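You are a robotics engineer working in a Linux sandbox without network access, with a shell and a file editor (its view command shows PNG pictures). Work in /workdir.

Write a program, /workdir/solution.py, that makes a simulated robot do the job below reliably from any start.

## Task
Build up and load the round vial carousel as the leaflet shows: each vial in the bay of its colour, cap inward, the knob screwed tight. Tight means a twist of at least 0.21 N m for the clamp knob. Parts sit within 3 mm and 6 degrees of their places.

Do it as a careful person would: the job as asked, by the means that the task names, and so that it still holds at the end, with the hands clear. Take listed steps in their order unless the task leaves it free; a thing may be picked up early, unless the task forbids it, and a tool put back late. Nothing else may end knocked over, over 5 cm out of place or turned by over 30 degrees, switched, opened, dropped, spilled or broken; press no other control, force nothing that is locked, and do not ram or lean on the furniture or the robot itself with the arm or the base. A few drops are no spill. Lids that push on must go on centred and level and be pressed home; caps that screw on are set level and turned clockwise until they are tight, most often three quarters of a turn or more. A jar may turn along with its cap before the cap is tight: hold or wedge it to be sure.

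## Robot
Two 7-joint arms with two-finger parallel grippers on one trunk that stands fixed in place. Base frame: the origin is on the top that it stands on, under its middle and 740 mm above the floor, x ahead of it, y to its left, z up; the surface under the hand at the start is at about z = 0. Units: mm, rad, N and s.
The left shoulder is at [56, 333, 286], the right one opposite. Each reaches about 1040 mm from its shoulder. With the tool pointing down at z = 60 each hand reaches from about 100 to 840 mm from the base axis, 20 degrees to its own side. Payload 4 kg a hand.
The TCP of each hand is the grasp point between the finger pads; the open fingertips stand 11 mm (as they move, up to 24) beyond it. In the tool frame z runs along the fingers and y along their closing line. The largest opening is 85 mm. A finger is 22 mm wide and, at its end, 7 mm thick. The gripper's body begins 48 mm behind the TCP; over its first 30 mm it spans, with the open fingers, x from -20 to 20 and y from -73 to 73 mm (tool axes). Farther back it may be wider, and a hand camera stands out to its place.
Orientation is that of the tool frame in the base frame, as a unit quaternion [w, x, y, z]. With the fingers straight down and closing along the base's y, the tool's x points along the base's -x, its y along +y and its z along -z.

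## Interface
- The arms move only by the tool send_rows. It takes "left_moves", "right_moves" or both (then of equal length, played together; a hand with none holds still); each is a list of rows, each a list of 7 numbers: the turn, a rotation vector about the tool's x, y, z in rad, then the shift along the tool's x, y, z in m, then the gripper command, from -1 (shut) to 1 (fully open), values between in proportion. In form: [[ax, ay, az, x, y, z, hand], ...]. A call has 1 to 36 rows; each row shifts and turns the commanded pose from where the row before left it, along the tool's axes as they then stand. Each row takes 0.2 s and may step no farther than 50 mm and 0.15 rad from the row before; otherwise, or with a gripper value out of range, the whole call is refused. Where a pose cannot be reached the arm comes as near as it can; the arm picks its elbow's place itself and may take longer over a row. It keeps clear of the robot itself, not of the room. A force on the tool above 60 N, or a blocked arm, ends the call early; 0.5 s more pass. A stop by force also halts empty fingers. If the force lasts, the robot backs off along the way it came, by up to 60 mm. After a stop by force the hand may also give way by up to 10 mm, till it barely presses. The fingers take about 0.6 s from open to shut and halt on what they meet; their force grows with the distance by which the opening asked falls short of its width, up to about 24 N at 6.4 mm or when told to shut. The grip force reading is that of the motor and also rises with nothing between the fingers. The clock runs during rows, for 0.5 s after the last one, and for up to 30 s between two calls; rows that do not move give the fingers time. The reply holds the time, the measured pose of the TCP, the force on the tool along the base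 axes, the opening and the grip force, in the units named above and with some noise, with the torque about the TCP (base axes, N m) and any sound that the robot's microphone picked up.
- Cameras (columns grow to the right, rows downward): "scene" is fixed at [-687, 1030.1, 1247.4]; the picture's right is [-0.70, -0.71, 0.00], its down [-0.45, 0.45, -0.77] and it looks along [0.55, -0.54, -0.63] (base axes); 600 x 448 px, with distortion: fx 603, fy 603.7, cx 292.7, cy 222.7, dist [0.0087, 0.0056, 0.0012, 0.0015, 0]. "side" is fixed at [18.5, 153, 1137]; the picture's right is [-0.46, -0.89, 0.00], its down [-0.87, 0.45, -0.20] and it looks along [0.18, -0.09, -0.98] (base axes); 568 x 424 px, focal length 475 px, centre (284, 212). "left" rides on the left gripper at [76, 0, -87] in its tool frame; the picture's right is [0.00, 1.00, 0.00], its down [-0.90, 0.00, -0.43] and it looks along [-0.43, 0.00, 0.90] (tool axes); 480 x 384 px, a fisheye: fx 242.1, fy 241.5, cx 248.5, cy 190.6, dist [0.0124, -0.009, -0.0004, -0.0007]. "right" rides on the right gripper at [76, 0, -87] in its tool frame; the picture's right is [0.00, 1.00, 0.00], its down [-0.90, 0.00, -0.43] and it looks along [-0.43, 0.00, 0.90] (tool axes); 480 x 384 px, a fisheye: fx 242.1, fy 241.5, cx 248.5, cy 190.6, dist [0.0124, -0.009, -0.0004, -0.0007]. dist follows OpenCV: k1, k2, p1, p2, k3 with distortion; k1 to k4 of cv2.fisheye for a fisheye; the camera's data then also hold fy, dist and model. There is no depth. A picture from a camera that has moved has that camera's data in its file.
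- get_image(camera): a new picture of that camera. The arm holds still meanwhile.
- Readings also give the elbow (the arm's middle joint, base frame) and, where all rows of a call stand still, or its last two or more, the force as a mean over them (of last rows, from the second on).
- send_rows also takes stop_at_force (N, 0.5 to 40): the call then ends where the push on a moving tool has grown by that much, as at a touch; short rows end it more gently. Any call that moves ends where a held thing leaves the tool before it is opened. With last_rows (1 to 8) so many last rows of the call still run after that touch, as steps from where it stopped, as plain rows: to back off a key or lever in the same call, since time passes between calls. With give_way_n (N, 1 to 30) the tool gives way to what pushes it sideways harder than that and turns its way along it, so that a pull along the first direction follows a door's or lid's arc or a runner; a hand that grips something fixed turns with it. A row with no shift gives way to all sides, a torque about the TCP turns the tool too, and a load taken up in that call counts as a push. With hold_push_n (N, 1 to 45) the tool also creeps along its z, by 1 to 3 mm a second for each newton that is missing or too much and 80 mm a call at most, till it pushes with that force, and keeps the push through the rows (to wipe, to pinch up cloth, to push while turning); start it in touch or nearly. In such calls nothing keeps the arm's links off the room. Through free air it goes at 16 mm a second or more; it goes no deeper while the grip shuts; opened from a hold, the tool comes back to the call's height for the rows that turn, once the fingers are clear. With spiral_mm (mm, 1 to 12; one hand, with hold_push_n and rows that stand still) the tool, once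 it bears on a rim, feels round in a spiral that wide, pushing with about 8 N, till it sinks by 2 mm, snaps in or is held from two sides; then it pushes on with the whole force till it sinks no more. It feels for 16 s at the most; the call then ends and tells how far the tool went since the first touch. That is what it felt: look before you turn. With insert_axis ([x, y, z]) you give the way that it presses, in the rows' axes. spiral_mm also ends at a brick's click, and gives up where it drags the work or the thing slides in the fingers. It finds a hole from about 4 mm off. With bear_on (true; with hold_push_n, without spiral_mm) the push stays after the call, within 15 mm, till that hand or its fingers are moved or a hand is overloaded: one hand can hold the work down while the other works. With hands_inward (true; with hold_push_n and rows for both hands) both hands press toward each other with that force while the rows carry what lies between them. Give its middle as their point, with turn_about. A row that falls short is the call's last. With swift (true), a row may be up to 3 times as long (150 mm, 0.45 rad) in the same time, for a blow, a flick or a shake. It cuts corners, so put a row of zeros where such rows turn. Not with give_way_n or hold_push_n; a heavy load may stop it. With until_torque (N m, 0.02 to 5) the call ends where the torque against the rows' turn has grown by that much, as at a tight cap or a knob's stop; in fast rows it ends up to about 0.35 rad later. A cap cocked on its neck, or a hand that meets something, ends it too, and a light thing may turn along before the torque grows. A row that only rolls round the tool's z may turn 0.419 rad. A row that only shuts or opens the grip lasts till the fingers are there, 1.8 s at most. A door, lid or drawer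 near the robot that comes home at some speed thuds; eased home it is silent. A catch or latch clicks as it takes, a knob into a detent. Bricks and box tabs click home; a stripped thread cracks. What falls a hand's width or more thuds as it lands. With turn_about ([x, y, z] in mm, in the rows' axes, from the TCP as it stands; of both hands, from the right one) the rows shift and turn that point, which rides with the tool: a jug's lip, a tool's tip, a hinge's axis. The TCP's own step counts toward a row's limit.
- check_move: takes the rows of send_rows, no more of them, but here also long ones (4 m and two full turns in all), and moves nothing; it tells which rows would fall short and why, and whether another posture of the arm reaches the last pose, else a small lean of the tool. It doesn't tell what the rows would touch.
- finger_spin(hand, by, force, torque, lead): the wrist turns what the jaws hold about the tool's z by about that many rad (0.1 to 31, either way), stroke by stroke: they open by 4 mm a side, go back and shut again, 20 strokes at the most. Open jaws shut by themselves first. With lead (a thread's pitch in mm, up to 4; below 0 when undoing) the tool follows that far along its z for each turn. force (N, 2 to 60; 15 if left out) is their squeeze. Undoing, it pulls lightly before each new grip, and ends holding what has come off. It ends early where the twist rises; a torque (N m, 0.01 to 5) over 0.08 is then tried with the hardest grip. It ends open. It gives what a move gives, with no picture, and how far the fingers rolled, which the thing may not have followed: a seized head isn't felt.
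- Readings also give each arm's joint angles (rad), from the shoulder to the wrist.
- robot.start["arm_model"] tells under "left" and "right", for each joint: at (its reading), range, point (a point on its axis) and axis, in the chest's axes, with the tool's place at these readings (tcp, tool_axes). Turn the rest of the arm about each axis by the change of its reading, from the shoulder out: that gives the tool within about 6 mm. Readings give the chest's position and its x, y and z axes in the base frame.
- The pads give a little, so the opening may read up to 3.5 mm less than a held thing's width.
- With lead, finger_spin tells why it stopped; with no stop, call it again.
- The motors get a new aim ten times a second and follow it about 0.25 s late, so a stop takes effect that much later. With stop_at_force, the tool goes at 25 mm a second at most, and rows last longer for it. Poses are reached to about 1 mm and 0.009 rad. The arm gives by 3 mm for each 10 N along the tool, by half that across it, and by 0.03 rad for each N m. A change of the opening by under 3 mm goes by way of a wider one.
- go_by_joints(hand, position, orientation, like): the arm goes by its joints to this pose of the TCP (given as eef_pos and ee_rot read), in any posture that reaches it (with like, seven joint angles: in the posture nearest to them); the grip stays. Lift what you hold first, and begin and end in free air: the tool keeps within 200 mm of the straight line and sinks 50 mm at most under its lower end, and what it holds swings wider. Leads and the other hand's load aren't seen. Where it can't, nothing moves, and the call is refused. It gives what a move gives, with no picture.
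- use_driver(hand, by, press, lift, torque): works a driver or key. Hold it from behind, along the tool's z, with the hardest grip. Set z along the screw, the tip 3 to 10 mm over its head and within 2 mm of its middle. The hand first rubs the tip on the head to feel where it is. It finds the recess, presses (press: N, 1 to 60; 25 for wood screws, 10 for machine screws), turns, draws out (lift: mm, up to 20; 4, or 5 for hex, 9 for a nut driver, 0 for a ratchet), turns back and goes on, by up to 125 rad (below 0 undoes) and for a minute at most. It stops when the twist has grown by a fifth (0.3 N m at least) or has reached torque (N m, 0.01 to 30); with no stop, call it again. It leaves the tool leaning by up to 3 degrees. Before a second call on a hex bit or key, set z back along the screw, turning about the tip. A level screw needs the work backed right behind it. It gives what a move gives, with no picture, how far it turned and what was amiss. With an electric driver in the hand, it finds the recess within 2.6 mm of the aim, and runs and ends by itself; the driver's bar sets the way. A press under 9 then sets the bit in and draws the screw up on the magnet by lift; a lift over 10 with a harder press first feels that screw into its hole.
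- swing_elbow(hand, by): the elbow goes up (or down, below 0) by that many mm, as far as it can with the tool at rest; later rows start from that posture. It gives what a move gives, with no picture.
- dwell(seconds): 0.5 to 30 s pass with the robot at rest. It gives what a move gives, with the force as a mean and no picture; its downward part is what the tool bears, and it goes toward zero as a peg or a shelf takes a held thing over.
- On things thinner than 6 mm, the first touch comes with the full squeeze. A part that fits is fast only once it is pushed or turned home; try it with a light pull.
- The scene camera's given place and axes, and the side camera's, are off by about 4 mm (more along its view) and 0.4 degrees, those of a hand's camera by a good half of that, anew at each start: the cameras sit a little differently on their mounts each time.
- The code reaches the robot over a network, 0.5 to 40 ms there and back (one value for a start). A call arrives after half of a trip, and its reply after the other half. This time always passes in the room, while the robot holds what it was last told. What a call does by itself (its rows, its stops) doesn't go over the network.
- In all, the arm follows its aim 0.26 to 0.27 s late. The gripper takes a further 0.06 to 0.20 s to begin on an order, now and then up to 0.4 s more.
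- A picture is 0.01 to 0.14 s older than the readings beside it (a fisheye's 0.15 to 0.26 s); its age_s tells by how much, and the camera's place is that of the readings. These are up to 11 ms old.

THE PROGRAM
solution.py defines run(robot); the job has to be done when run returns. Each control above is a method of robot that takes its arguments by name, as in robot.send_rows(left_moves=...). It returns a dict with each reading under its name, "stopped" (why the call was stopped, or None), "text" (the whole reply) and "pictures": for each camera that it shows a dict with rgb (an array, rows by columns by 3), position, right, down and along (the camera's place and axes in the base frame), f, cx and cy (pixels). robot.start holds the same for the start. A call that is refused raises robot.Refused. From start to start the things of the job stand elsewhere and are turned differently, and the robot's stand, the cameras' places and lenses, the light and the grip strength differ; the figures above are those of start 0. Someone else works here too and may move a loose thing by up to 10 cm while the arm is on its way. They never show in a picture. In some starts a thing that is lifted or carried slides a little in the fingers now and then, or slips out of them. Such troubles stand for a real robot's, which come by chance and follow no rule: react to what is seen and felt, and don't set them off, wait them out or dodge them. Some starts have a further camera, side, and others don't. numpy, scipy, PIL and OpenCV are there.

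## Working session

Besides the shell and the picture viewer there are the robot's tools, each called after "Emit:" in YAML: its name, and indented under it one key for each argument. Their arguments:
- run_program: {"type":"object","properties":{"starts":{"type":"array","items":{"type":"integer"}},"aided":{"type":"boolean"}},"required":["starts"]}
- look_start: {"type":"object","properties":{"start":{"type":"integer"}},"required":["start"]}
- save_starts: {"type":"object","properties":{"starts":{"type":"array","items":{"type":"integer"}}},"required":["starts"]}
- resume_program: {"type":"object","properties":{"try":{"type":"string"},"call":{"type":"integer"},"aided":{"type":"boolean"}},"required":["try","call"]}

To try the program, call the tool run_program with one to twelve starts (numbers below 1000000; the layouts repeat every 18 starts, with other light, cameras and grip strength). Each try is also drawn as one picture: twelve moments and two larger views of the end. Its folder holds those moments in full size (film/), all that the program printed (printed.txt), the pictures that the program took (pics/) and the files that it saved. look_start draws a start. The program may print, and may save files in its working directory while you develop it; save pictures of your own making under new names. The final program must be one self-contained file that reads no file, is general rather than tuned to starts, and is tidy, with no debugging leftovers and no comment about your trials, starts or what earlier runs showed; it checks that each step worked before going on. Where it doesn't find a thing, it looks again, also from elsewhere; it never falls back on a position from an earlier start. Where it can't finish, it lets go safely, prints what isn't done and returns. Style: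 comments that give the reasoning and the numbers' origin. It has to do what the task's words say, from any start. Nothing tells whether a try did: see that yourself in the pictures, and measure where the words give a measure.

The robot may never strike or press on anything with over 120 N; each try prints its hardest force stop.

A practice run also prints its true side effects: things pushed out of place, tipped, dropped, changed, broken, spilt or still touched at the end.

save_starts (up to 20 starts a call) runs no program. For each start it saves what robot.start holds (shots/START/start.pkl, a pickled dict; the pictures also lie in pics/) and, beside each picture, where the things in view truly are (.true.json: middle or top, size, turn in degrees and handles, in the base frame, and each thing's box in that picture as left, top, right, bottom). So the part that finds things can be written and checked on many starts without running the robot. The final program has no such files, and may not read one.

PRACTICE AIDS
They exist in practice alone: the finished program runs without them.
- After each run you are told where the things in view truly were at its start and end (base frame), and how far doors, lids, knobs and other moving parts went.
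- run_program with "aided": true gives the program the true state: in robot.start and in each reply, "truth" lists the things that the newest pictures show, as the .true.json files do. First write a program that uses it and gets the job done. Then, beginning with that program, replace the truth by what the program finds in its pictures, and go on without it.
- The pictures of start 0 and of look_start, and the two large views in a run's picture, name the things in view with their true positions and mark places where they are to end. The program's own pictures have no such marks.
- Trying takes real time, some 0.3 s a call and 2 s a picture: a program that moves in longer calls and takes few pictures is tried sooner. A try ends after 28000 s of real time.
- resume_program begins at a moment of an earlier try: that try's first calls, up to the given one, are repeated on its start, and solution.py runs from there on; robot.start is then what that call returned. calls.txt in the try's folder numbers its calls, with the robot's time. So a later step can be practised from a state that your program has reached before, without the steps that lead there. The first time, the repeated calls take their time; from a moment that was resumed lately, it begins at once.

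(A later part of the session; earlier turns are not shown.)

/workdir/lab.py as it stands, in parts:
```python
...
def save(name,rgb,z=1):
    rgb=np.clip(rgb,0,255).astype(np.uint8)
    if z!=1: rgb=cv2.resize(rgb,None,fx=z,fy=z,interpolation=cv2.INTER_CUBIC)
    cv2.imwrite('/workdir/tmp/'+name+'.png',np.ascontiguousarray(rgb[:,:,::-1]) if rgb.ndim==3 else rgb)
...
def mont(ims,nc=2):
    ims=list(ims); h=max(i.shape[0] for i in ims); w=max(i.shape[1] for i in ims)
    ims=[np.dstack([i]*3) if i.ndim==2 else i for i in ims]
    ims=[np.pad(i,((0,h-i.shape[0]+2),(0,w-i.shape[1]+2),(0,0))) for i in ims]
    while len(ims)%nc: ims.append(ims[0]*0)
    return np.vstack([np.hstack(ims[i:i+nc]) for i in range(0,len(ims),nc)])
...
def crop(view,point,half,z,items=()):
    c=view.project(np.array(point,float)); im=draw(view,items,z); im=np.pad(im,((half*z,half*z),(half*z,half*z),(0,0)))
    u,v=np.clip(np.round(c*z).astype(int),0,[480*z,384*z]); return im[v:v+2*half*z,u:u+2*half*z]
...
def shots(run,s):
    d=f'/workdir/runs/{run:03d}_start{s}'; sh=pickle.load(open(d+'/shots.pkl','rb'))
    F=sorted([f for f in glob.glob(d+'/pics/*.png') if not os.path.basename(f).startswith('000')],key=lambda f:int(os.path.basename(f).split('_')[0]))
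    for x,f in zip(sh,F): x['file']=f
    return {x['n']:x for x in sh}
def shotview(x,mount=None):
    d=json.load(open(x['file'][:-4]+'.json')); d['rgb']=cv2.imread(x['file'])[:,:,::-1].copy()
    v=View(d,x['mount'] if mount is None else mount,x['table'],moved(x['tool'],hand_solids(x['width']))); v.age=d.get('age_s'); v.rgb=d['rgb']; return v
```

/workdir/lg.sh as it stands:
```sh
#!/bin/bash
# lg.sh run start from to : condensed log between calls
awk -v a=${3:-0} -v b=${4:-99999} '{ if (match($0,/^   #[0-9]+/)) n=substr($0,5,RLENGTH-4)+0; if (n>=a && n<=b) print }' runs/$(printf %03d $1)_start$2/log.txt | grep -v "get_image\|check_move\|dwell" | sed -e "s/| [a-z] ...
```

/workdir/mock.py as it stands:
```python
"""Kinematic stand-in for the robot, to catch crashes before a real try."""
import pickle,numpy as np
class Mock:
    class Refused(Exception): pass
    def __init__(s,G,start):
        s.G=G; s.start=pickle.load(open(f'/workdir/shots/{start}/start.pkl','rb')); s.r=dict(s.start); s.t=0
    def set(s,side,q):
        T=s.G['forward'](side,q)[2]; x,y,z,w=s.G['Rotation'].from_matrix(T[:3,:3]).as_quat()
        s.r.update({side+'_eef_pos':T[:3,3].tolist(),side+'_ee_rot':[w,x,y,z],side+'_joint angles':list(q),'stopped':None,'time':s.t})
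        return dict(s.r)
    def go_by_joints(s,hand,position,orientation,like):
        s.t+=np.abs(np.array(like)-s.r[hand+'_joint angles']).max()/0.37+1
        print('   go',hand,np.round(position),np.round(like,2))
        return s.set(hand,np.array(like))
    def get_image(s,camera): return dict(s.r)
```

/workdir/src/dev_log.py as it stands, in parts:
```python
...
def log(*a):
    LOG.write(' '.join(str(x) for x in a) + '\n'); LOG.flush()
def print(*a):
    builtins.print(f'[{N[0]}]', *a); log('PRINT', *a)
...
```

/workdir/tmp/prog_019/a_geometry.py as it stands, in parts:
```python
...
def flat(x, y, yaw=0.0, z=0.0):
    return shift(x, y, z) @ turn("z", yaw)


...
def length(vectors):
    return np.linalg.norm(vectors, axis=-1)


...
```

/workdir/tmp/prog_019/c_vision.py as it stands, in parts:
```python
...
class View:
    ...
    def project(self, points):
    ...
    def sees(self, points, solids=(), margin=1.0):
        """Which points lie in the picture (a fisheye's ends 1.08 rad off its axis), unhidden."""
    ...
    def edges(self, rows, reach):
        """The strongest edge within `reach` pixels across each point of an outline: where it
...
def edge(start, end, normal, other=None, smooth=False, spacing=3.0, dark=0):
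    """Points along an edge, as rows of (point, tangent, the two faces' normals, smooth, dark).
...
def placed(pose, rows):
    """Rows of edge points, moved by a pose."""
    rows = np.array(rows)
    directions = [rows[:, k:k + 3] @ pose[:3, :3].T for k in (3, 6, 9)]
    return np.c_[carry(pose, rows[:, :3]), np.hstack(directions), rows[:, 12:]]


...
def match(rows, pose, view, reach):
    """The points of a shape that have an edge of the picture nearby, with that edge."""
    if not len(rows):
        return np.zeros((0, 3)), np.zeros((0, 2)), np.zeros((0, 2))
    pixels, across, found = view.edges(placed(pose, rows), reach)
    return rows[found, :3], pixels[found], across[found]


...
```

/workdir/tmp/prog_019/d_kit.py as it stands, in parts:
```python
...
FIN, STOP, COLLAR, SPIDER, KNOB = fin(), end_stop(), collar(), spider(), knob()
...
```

View /workdir/tmp/a.png

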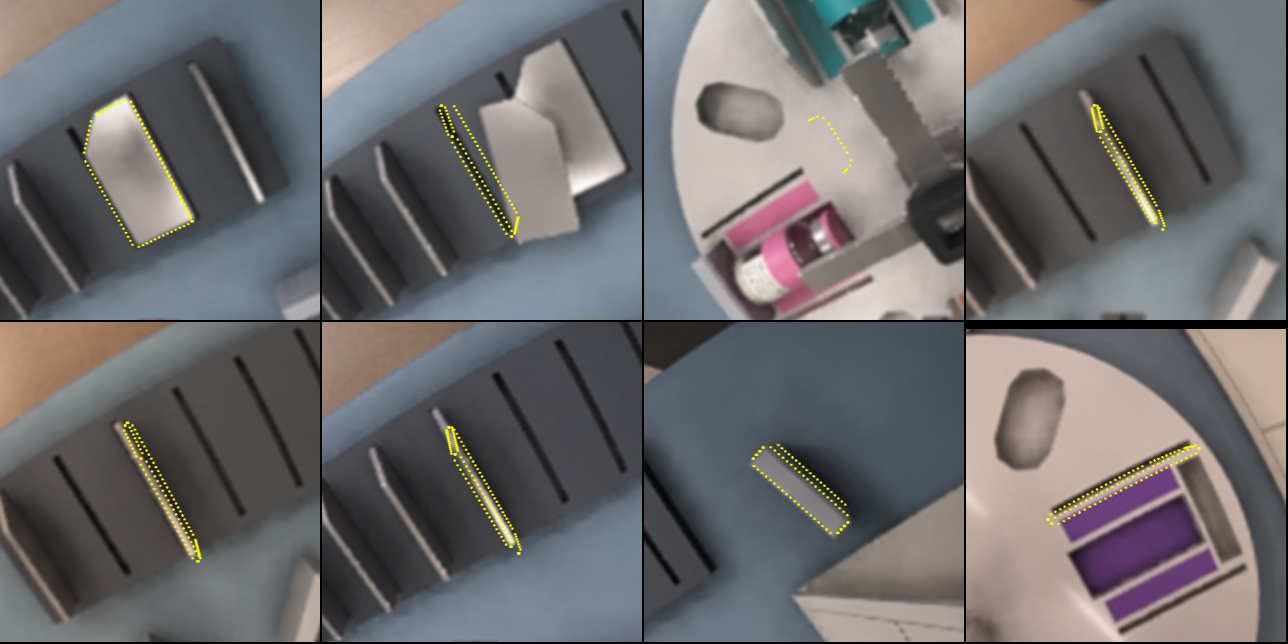

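```bash
cd /workdir; cat > t21.py <<'E'
from lab import *
import re
ims=[]
for s in (0,2,6,14):
    S=shots(19,s); n=0; fits=[]
    for l in open(f'/workdir/runs/019_start{s}/log.txt',errors='ignore'):
        if l.startswith('   #'): n=int(l.split()[0][1:])
        if l.startswith('> take'): fits=[]
        m=re.match(r'< locate end stop \[([^\]]*)\] = \(\[([^\]]*)\] ([\d.]+)',l)
        if m and n in S and len(fits)<2:
            a,b=[np.array(m[k].split(),float) for k in (1,2)]; fits.append((n,a,b,m[3]))
            if len(fits)==2:
                x=S[n]; t=min([t for t in x['truth'] if 'stop' in t['name']],key=lambda t:length(np.array(t['centre'][:2])-b[:2]))
                u=x['tool'][:2,0]/length(x['tool'][:2,0]); c=np.array(t['centre'][:2])
                print(s,n,'pitch %.2f'%np.arcsin(x['tool'][2,0]),'err towards camera: survey %.1f first %.1f second %.1f'%tuple((p[:2]-c)@u for p in (fits[0][1],fits[0][2],b)),fits[0][3],m[3])
                if s in (0,6) and len(ims)<12:
                    P=flat(*c,np.radians(b[3]))
                    for k in (fits[0][0],n): ims.append(crop(shotview(S[k]),[*c,20],60,3,[(STOP.edges,P)]))
save('a',mont(ims,4))
E
python3 t21.py
```

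```text
0 313 pitch 0.00 err towards camera: survey 1.0 first 1.9 second 1.9 0.67 0.67
0 344 pitch -0.00 err towards camera: survey -0.1 first 1.8 second 1.9 0.68 0.63
0 378 pitch -0.40 err towards camera: survey 0.9 first 3.1 second 3.2 0.66 0.55
0 412 pitch -0.40 err towards camera: survey -0.1 first 1.2 second 1.3 0.69 0.64
2 294 pitch -0.00 err towards camera: survey -0.4 first -0.2 second -0.3 0.69 0.64
2 330 pitch 0.00 err towards camera: survey 0.8 first 1.9 second 2.0 0.66 0.61
2 361 pitch -0.00 err towards camera: survey 0.3 first 1.0 second 1.4 0.73 0.65
2 395 pitch 0.30 err towards camera: survey 0.4 first 0.3 second 1.3 0.36 0.62
2 402 pitch -0.60 err towards camera: survey -1.3 first -2.0 second -3.5 0.49 0.46
6 303 pitch -0.00 err towards camera: survey -0.9 first 1.9 second 1.9 0.61 0.62
6 336 pitch -0.01 err towards camera: survey 0.2 first 1.3 second 1.4 0.71 0.66
6 372 pitch 0.00 err towards camera: survey -0.5 first 1.5 second 1.4 0.60 0.63
6 402 pitch 0.00 err towards camera: survey 0.1 first 2.0 second 2.0 0.66 0.58
14 298 pitch 0.00 err towards camera: survey 0.4 first 1.5 second 1.5 0.61 0.61
14 352 pitch -0.00 err towards camera: survey -2.5 first -0.7 second -0.6 0.77 0.73
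14 379 pitch -0.00 err towards camera: survey 0.8 first 1.7 second 1.7 0.70 0.67
14 431 pitch -0.20 err towards camera: survey 1.7 first 2.5 second 2.7 0.66 0.64
14 463 pitch 0.00 err towards camera: survey -0.9 first -0.1 second 0.3 0.73 0.72
```

View /workdir/tmp/a.png

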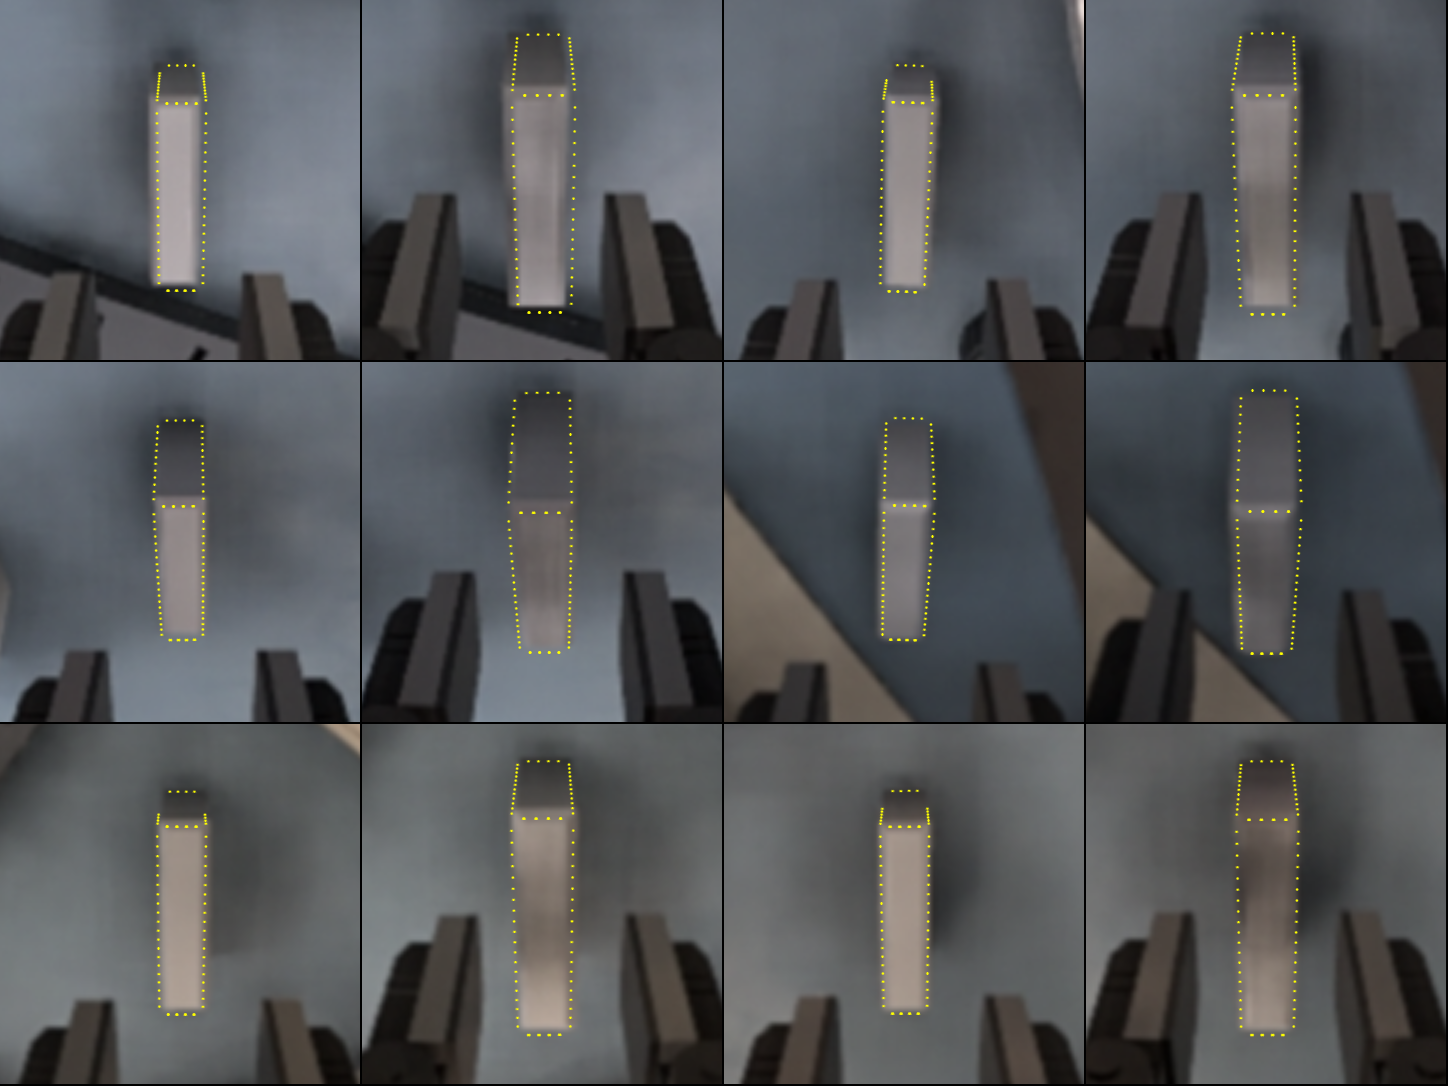

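```bash
cd /workdir; cat > t22.py <<'E'
from lab import *
import re
R=[]
for s in (0,1,2,4,5,6,7,9,10,11,13,14):
    S=shots(19,s); n=0; fits=[]
    for l in open(f'/workdir/runs/019_start{s}/log.txt',errors='ignore'):
        if l.startswith('   #'): n=int(l.split()[0][1:])
        if l.startswith('> take'): fits=[]
        m=re.match(r'< locate (end stop|fin) \[([^\]]*)\] = \(\[([^\]]*)\] ([\d.]+)',l)
        if m and n in S and len(fits)<2:
            b=np.array(m[3].split(),float); fits.append(n); x=S[n]
            t=min([t for t in x['truth'] if m[1] in t['name']],key=lambda t:length(np.array(t['centre'][:2])-b[:2]))
            if t['tilt']>1 or length(np.array(t['centre'][:2])-b[:2])>6: continue
            v=shotview(x); P=flat(*t['centre'][:2],np.radians(b[3]),b[2]); sg=np.sign((v.eye-P[:3,3])@P[:3,0])
            E={'end stop':dict(nb=(26*sg,0),nt=(26*sg,33),ft=(-26*sg,33)),'fin':dict(sq=(36,34),c1=(-20,34),c2=(-36,20))}[m[1]]
            if s==0 and len(R)<2: print(t)
            for k,(ex,ez) in E.items():
                rows=placed(P,edge((ex,-3,ez),(ex,3,ez),(0,0,1),spacing=1) if m[1]!='fin' else edge((ex,-1.2,ez),(ex,1.2,ez),(0,0,1),spacing=1))
                if not v.sees(rows[:,:3]).all(): continue
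                px,ac,f=v.edges(rows,4)
                if not f.any(): continue
                p0=v.project(rows[:,:3]); g=((v.project(rows[:,:3]+sg*P[:3,0])-p0)*ac).sum(1)
                d=np.median((((px-p0)*ac).sum(1)/g)[f]); sight=v.eye-rows[0,:3]
                R.append((m[1],k+('' if m[1]!='fin' else '+' if sg>0 else '-'),x['side'],len(fits),np.degrees(np.arctan2(sight@P[:3,0]*sg,sight[2])),d,s))
import collections
G=collections.defaultdict(list)
for r in R: G[r[0],r[1],int(r[4]//15)*15].append(r[5])
for k in sorted(G): print(k,len(G[k]),'median %.2f  mad %.2f'%(np.median(G[k]),np.median(np.abs(G[k]-np.median(G[k])))))
print([t for t in S[max(S)]['truth'] if 'stop' in t['name']][0])
E
python3 t22.py
```

```text
{'name': 'bay fin', 'centre': [470.0, 358.0, 22.0], 'size': [72.0, 3.0, 34.0], 'yaw': -91.0, 'tilt': 0, 'foot_top_z': [5.0, 39.0]}
('end stop', 'ft', 0) 1 median -0.85  mad 0.00
('end stop', 'ft', 15) 3 median 0.85  mad 0.26
('end stop', 'ft', 30) 73 median 1.69  mad 0.72
('end stop', 'ft', 45) 10 median 1.73  mad 0.88
('end stop', 'ft', 60) 13 median 1.47  mad 0.71
('end stop', 'ft', 75) 2 median 4.50  mad 2.08
('end stop', 'nb', -15) 1 median -2.94  mad 0.00
('end stop', 'nb', 0) 23 median 0.42  mad 0.87
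('end stop', 'nb', 15) 37 median 0.40  mad 0.48
('end stop', 'nb', 30) 3 median 0.39  mad 0.09
('end stop', 'nb', 45) 11 median 1.45  mad 1.48
('end stop', 'nb', 60) 2 median -0.69  mad 1.65
('end stop', 'nt', -15) 1 median -2.91  mad 0.00
('end stop', 'nt', 0) 4 median -0.37  mad 1.91
('end stop', 'nt', 15) 70 median 0.78  mad 0.70
('end stop', 'nt', 30) 12 median 0.88  mad 1.31
('end stop', 'nt', 45) 6 median -0.08  mad 3.08
('end stop', 'nt', 60) 6 median 1.36  mad 3.27
('end stop', 'nt', 75) 1 median -0.04  mad 0.00
('fin', 'c1+', 30) 20 median -0.20  mad 0.55
('fin', 'c1+', 45) 10 median -0.16  mad 0.75
('fin', 'c1-', 0) 9 median 0.33  mad 0.67
('fin', 'c1-', 15) 121 median -0.34  mad 0.52
('fin', 'c1-', 30) 15 median -0.62  mad 0.60
('fin', 'c1-', 45) 5 median 1.05  mad 0.91
('fin', 'c2+', 30) 15 median 2.11  mad 1.33
('fin', 'c2+', 45) 10 median -0.57  mad 0.32
('fin', 'c2-', -15) 1 median -0.94  mad 0.00
('fin', 'c2-', 0) 84 median 0.32  mad 0.41
('fin', 'c2-', 15) 67 median 0.47  mad 0.46
('fin', 'c2-', 30) 10 median 0.74  mad 0.54
('fin', 'sq+', 0) 5 median 0.27  mad 0.53
('fin', 'sq+', 15) 15 median -0.20  mad 0.65
('fin', 'sq+', 30) 10 median -0.57  mad 0.87
('fin', 'sq-', 15) 5 median 1.34  mad 0.37
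('fin', 'sq-', 30) 112 median 0.66  mad 0.54
('fin', 'sq-', 45) 11 median 0.68  mad 0.35
('fin', 'sq-', 60) 5 median 0.87  mad 0.28
{'name': 'end stop', 'centre': [480.0, 73.0, 38.0], 'size': [12.0, 52.0, 33.0], 'yaw': 4.0, 'tilt': 0, 'foot_top_z': [21.0, 54.0]}
```

```bash
cd /workdir; cat > t23.py <<'E'
from lab import *
for s in (0,1,2,4,5,6,7,9,10,11,13,14):
    S=shots(19,s); first={}; out=[]
    for n,x in S.items():
        for t in x['truth'] or []:
            if any(k in t['name'] for k in ('fin','stop','vial')) and 'rack' not in t['name'] and 'cradle' not in t['name']: continue
            p=np.array(t['centre'][:2]); k=t['name']
            if k in first and length(first[k]-p)>6: out.append((n,k,first[k],p))
            first[k]=p
    print(s,out)
print(list(first))
E
python3 t23.py; W=150 ./lg.sh 19 13 520 600 | grep -av "^ #.* go p" | head -50
```

```text
0 []
1 []
2 []
4 []
5 []
6 []
7 []
9 []
10 []
11 []
13 []
14 []
[]
 HELD pink vial off [-1.7 -0. -0.1] tilt 90 yaw 13
 see_disc True [350.7 62.6 0. 0.6]
> lower left [260.7 61.8 23.7 0.6] 31.10
 #522 t971 {L1} p[256.5 62. 98.8] F[-0.5 -0.2 0.3] T[-3. 1. 4.] w29.7 g43.1
 #523 t973 {L7, f5} p[256.8 61.6 65.4] F[-0.5 -0.9 0.4] T[-1. 3. 1.] w29.7 g43.0
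 #524 t975 {L9, f3.5} p[256.7 61.8 56.5] F[-0.6 0.1 0.5] T[ 0. -1. -1.] w29.7 g43.2 | row 9 TOUCH
 #525 t977 {L6, push4.0} p[256.9 61.7 56.3] F[-1. 2. 5.7] T[ 2. 0. -2.] w29.7 g42.8 
> scrape left [-1. -0. -0.] 7
 #526 t979 {L8, push4.0} p[256.4 61.8 56.4] F[1. 0.3 3.8] T[ 1. -4. -2.] w29.7 g42.9 
 #527 t981 {L8, push4.0} p[255.8 61.6 56.5] F[1. 0.6 3.5] T[ 0. -4. 3.] w29.7 g42.2 
 #528 t984 {L8, push4.0} p[255.8 61.6 56.5] F[2.7 1.2 3.3] T[ 1. -8. -5.] w29.7 g42.5 
 #529 t986 {L8, push4.0} p[255.7 61.6 56.5] F[5.3 2.4 4.2] T[ 3. -5. -11.] w29.7 g42.7 
< scrape = True
< lower = True
> let_go left
 #530 t988 {L3} p[255.7 61.6 56.5] F[ 0.7 0.2 -0.5] T[ 0. 1. -1.] w35.1 g0.0
 #531 t989 {L5} p[254.6 62. 79.6] F[-0.8 0.3 0.7] T[ 3. -2. 0.] w35.1 g0.1
 #532 t990 {L3} p[254.4 61.4 125.4] F[ 0.1 0. -0.4] T[-4. -2. -1.] w35.1 g0.1
 see_disc True [350.5 62.4 0. 0.6]
< locate pink vial [260.5 61.4 23.7 0.6] = ([261.2 61. 23.7 1.2] 0.51)
STATE 534 t991 Move(orange vial[ 273.4 -275.2 12. -108.8] (1, 0, 0) cost 0.0 -> orange vial)
> take left orange vial[ 273.4 -275.2 12. -108.8] [ -7. 0. 33. 180.]
 #535 t993 {L3} p[254.2 61.6 124.9] F[-0.5 1.1 0.9] T[ 0. -1. 1.] w38.2 g0.0
< locate orange vial [ 273.4 -275.2 12. -108.8] = ([ 269.3 -274.6 12. -109. ] 0.56)
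 #540 t1010 {L4} p[ 271.5 -268.5 75.2] F[-0.6 -0.3 0.8] T[ 0. 1. -1.] w38.2 g0.0
< locate orange vial [ 269.3 -274.6 12. -109. ] = ([ 269.2 -274.5 12. -109.6] 0.59)
 #543 t1013 {L9, f6} p[ 271.7 -268. 45.1] F[ 0.1 -0.4 0.5] T[-1. -1. -2.] w38.2 g0.0
 #544 t1015 {L3} p[ 271.9 -268. 45.1] F[ 0.3 -0.3 0.3] T[-2. 0. 1.] w30.2 g43.3
 #545 t1016 {L3} p[ 271.3 -268. 56.7] F[-0.4 0. -0.7] T[-2. 3. 1.] w30.2 g42.8
 #546 t1017 {L4} p[ 271.6 -267.7 98.9] F[-0.7 -0.6 -0.5] T[ 1. -2. 4.] w30.2 g42.6
> fit left orange vial 0.00
 HELD orange vial off [-2.1 -0.4 0.1] tilt 90 yaw 84
 see_disc True [351.5 61.5 0. 0.7]
> lower left [352.5 -28.5 23.7 90.7] 31.10
 #551 t1033 {L1} p[352.8 -33.1 99. ] F[-0.3 -0.2 -0.3] T[ 1. -2. 0.] w30.2 g42.3
 #552 t1035 {L7, f5} p[352.5 -32.9 65.2] F[ 0.5 -0.5 -0.4] T[ 1. -3. -2.] w30.2 g43.2
 #553 t1037 {L9, f3.5} p[352.9 -32.7 56.8] F[-0.5 0.5 0.8] T[-5. 1. 1.] w30.2 g42.9 | row 8 TOUCH
 #554 t1039 {L6, push4.0} p[353.1 -32.9 56.7] F[-1.1 0.6 4.5] T[-1. 1. -3.] w30.2 g43.6 
> scrape left [ 0. -1. -0.] 7
 #555 t1041 {L7, push4.0} p[353.2 -33. 56.7] F[0.2 2.1 2.6] T[-4. 2. -5.] w30.2 g42.3 
 #556 t1043 {L8, push4.0} p[353.3 -33. 56.7] F[-0.4 3. 3.4] T[-3. 1. -5.] w30.2 g43.0 
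 #557 t1045 {L7, push4.0} p[353.4 -33.1 56.7] F[-1. 3.9 3.7] T[ 0. 2. -6.] w30.2 g42.8 
 #558 t1047 {L7, push4.0} p[353.3 -33.2 56.8] F[1.4 4.6 3.9] T[ 4. -3. -2.] w30.2 g42.7 
 #559 t1049 {L8, push4.0} p[353.5 -33.4 56.7] F[0.1 6. 2.8] T[10. 3. -8.] w30.2 g42.9 
< scrape = True
< lower = True
> let_go left
 #560 t1051 {L3} p[353.5 -33.3 56.7] F[-0.2 -0.1 0. ] T[0. 1. 1.] w35.2 g0.1
 #561 t1053 {L5} p[353.1 -34.1 81.8] F[ 0.5 0.8 -0.2] T[0. 1. 4.] w35.2 g0.1
 #562 t1054 {L3} p[353. -33.8 126.6] F[ 0.7 0.9 -0.4] T[ 2. 1. -2.] w35.2 g0.0
```

```bash
cd /workdir; W=170 ./lg.sh 19 13 590 680 | grep -av "^ #.* go p" | grep -a -A22 "STATE.*spider" | head -42;  echo; W=170 ./lg.sh 19 10 0 9999 | grep -av "^ #.* go p" | grep -a -A30 "> fit.*collar" | head -32; grep -a STOCK runs/019_start13/log.txt | tr -s ' '
```

```text
STATE 594 t1108 Move(spider[ 553.5 -228.6 0. 78.1] (0, 0, 0) cost 0.0 -> spider)
> take right spider[ 553.5 -228.6 0. 78.1] [ 0. 0. 28. 180.]
 #595 t1110 {R3} p[352.9 63.2 125.6] F[0.6 0.6 0.1] T[-1. -1. -4.] w44.6 g0.0
< locate spider [ 553.5 -228.6 0. 78.1] = ([ 553.1 -227.6 0. 78. ] 0.73)
 #600 t1126 {R5} p[ 553. -227.5 47.3] F[ 0.2 0.6 -0.3] T[ 3. -2. -3.] w44.6 g0.2
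< locate spider [ 553.1 -227.6 0. 78. ] = ([ 553.1 -227.6 0. 78. ] 0.21)
 #603 t1129 {R6, f6} p[ 553.3 -227.3 27.8] F[ 0.2 -0.3 -0.4] T[-2. 3. -1.] w44.6 g0.0
 #604 t1130 {R3} p[ 553.3 -227.4 27.8] F[-0.1 0. 0.2] T[ 1. -1. -1.] w0.0 g33.7
 #605 t1132 {R3} p[ 553.3 -227.5 27.8] F[ 0.8 1. -0.5] T[-1. 1. -2.] w44.4 g0.1
 #606 t1133 {R5} p[ 553.1 -228.2 99.2] F[0.3 0.4 0.2] T[ 0. -1. 0.] w44.4 g0.2
PRINT Trouble: the fingers did not close on the spider
STATE 606 t1133 Move(spider[ 553.1 -227.6 0. 78. ] (0, 0, 1) cost 0.0 -> spider)
> take right spider[ 553.1 -227.6 0. 78. ] [ 0. 0. 28. -90.]
< locate spider [ 553.1 -227.6 0. 78. ] = ([ 550.2 -228.8 0. 83.9] 0.00)
> look_for spider 1 [ 553.1 -227.6 0. ]
< locate spider [ 459.1 -213.6 0. 75.8] = ([ 459.4 -214.4 0. 76.5] 0.75)
< locate spider [ 445.1 -303.6 0. 87.6] = ([ 441.1 -308.3 0. 81.6] 0.05)
< locate spider [ 489.1 -305.6 0. 0. ] = ([ 496.9 -311.7 0. 4.9] 0.00)
< locate spider [ 743.1 -303.6 0. 0. ] = ([ 749.1 -313.8 0. 0.9] 0.01)
PRINT Trouble: the spider was no longer in its place
STATE 618 t1158 Move(spider[ 459.4 -214.4 0. 76.5] (0, 0, 0) cost 0.0 -> spider)
> take right spider[ 459.4 -214.4 0. 76.5] [ 0. 0. 28. 180.]
< locate spider [ 459.4 -214.4 0. 76.5] = ([ 460.3 -214.5 0. 76.6] 0.78)
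 #623 t1172 {R5} p[ 460.3 -214.5 47.1] F[ 0.3 -1.2 -0.6] T[3. 5. 0.] w44.4 g0.0
< locate spider [ 460.3 -214.5 0. 76.6] = ([ 460.4 -214.5 0. 76.6] 0.75)
 #626 t1175 {R6, f6} p[ 460.3 -215.1 27.6] F[-1. 0.7 -0.2] T[ 2. -4. -1.] w44.4 g0.0
 #627 t1177 {R3} p[ 460.3 -215.1 27.7] F[0.6 0.2 0.8] T[13. 4. 2.] w29.8 g43.1
 #628 t1178 {R3} p[ 459.9 -215. 40. ] F[-0.6 -0.7 -0.7] T[1. 4. 4.] w29.8 g43.3
 #629 t1180 {R5} p[ 460.4 -215. 94.5] F[-0.4 0.3 -1.6] T[-1. -1. 3.] w29.8 g42.9
> fit right spider 0.00
 see_disc True [353. 62.9 0. 0.7]
> lower right [353. 62.9 50.6 0.7] 64
 #634 t1198 {R1} p[352.1 62.4 119.9] F[-0.6 0.3 -1.3] T[-1. 0. 0.] w29.8 g43.1
 #635 t1199 {R4, f5} p[352.3 63. 99.5] F[ 0.3 -0.3 -0.7] T[ 2. -2. -2.] w29.8 g43.0
 #636 t1203 {R17, f3.5} p[352.3 63.1 78.5] F[-1.3 -0.2 0.3] T[ 0. 2. -2.] w29.8 g42.9 | row 17 TOUCH
 #637 t1205 {R6, push4.0} p[352.3 63.1 78.4] F[-1.4 -0.7 2. ] T[-1. 1. -4.] w29.8 g43.0 
 #638 t1206 {R6, push7.0} p[352.3 63.2 78.4] F[-0.2 -1.8 6.4] T[-3. 4. 1.] w29.8 g43.1 
< lower = True
> let_go right
 #639 t1208 {R3} p[352.3 63.2 78.4] F[ 0.2 0.5 -0.5] T[1. 2. 0.] w38.1 g0.0
 #640 t1210 {R5} p[352. 63. 100.7] F[ 0.1 0. -0.1] T[-1. 1. 0.] w38.1 g0.0
 #641 t1211 {R4} p[352.2 62.8 146.4] F[ 0.3 -1.1 0. ] T[2. 0. 0.] w38.1 g0.0

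> fit left collar 0.00
 see_disc True [352.2 160.7 0. 1.3]
> lower left [352.2 160.7 31.1 1.3] 64
 #621 t1108 {L1} p[350.9 160.8 118.8] F[ 0.7 -0.6 0. ] T[ 4. 1. -2.] w36.0 g41.2
 #622 t1109 {L4, f5} p[350.9 161.6 99.2] F[-0.1 0. -0.2] T[ 0. -2. 2.] w36.0 g41.1
 #623 t1111 {L30, f3.5} p[351.2 161.1 87.8] F[-0.1 -1. 0.3] T[ 1. 1. -3.] w36.0 g40.8 | row 11 TOUCH
 #624 t1113 {L6, push4.0} p[351.2 161.1 87.7] F[-1.9 1.7 3.3] T[ 7. -2. -1.] w36.0 g40.9 
 #625 t1115 {L6, push7.0} p[351.1 161.3 80.1] F[-2.1 1.6 0.4] T[5. 6. 0.] w36.0 g41.0 
< lower = False
 #626 t1116 {L5} p[351.5 161.2 117.3] F[ 0.4 -0.1 -0.3] T[ 0. 0. -2.] w36.0 g40.6
 see_disc True [352.1 161. 0. 1.3]
> lower left [352.1 161. 31.1 1.3] 64
 #629 t1118 {L1} p[352.1 160.7 118.2] F[ 0. 0.8 -0.3] T[-2. -1. 0.] w36.0 g40.8
 #630 t1120 {L4, f5} p[351.6 160.3 98.4] F[ 0.2 1. -1.3] T[ 2. 3. -1.] w36.0 g40.8
 #631 t1122 {L30, f3.5} p[351.2 161.2 87.9] F[ 0. 0.3 -0.1] T[ 2. -3. 0.] w36.0 g40.7 | row 10 TOUCH
 #632 t1124 {L6, push4.0} p[351.1 161.2 87.7] F[-1.6 1.2 4.2] T[4. 4. 1.] w36.0 g40.8 
 #633 t1126 {L6, push7.0} p[351.3 161.2 81. ] F[-3.2 0. 0.5] T[4. 7. 2.] w36.0 g40.5 
< lower = False
 #634 t1127 {L5} p[353.1 159.9 119.1] F[ 0.2 -0.1 -0.3] T[-1. 1. 2.] w36.0 g40.9
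PRINT Trouble: the collar would not go in
> set_down left [205.6 -62.1 0. 54.4] 0.00
 #637 t1135 {L1} p[204.9 -63.7 92.8] F[ 0.1 0.1 -1. ] T[ 1. 0. -2.] w36.0 g40.4
 #638 t1139 {L12, f5} p[204.5 -62.3 35.4] F[-0.2 0.4 -0.6] T[ 0. 0. -1.] w36.0 g41.0
 #639 t1141 {L9, f3.5} p[206. -62.1 27. ] F[-0.4 0.1 -0.5] T[-1. 0. -3.] w36.0 g41.2 | row 8 TOUCH
 #640 t1143 {L6, push4.0} p[206. -62.2 27. ] F[-0.3 0.4 2.9] T[ 3. -3. -2.] w36.0 g40.6 
> let_go left
 #641 t1144 {L3} p[205.9 -62.1 24.9] F[-0.6 -0.4 -0.2] T[3. 2. 1.] w44.9 g0.2
 #642 t1146 {L4} p[205.4 -61.9 48.2] F[ 0.2 0. -0.5] T[ 2. 0. -2.] w44.9 g0.0
 #643 t1147 {L4} p[205.5 -63.3 92.9] F[ 0.5 -0.4 0.2] T[ 1. -1. 0.] w44.9 g0.0
STATE 643 t1147 Move(collar[206.7 -61.3 0. 54.3] (1, 0, 1) cost 0.0 -> collar)
> take left collar[206.7 -61.3 0. 54.3] [ 0. 0. 27. -90.]
--
STOCK 21 leaflet[541.5 88.1 0. -0. ] rack[313.3 357.3 0. 90.9] fin[433.5 359.8 5. -89.2] fin[399.4 359.2 5. -89.1] fin[365.5 358.3 5. -88.9] fin[330.3 358. 5. -89.3] fin[297.4 356.9 5. -89.1] fin[263.7 356.6 5. -89. ] fin[229.7 356.8 5. -89.3] fin[195.8 354.9 5. -88.8] purple vial[ 177.8 -241.9 12. -105.1] teal vial[ 321. -291.4 12. -107.2] pink vial[ 225.7 -258.5 12. -103.2] orange vial[ 273.4 -275.2 12. -108.8] spider[ 553.5 -228.6 0. 78.1] collar[111.1 103.4 0. 25. ] end stop[436.7 245.5 0. 37.5] end stop[379. 250.8 0. 120.4] end stop[494.2 318.6 0. -0. ] end stop[164.3 259.1 0. 65.6] knob[ 306.7 -139.1 0. 22.7]
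```

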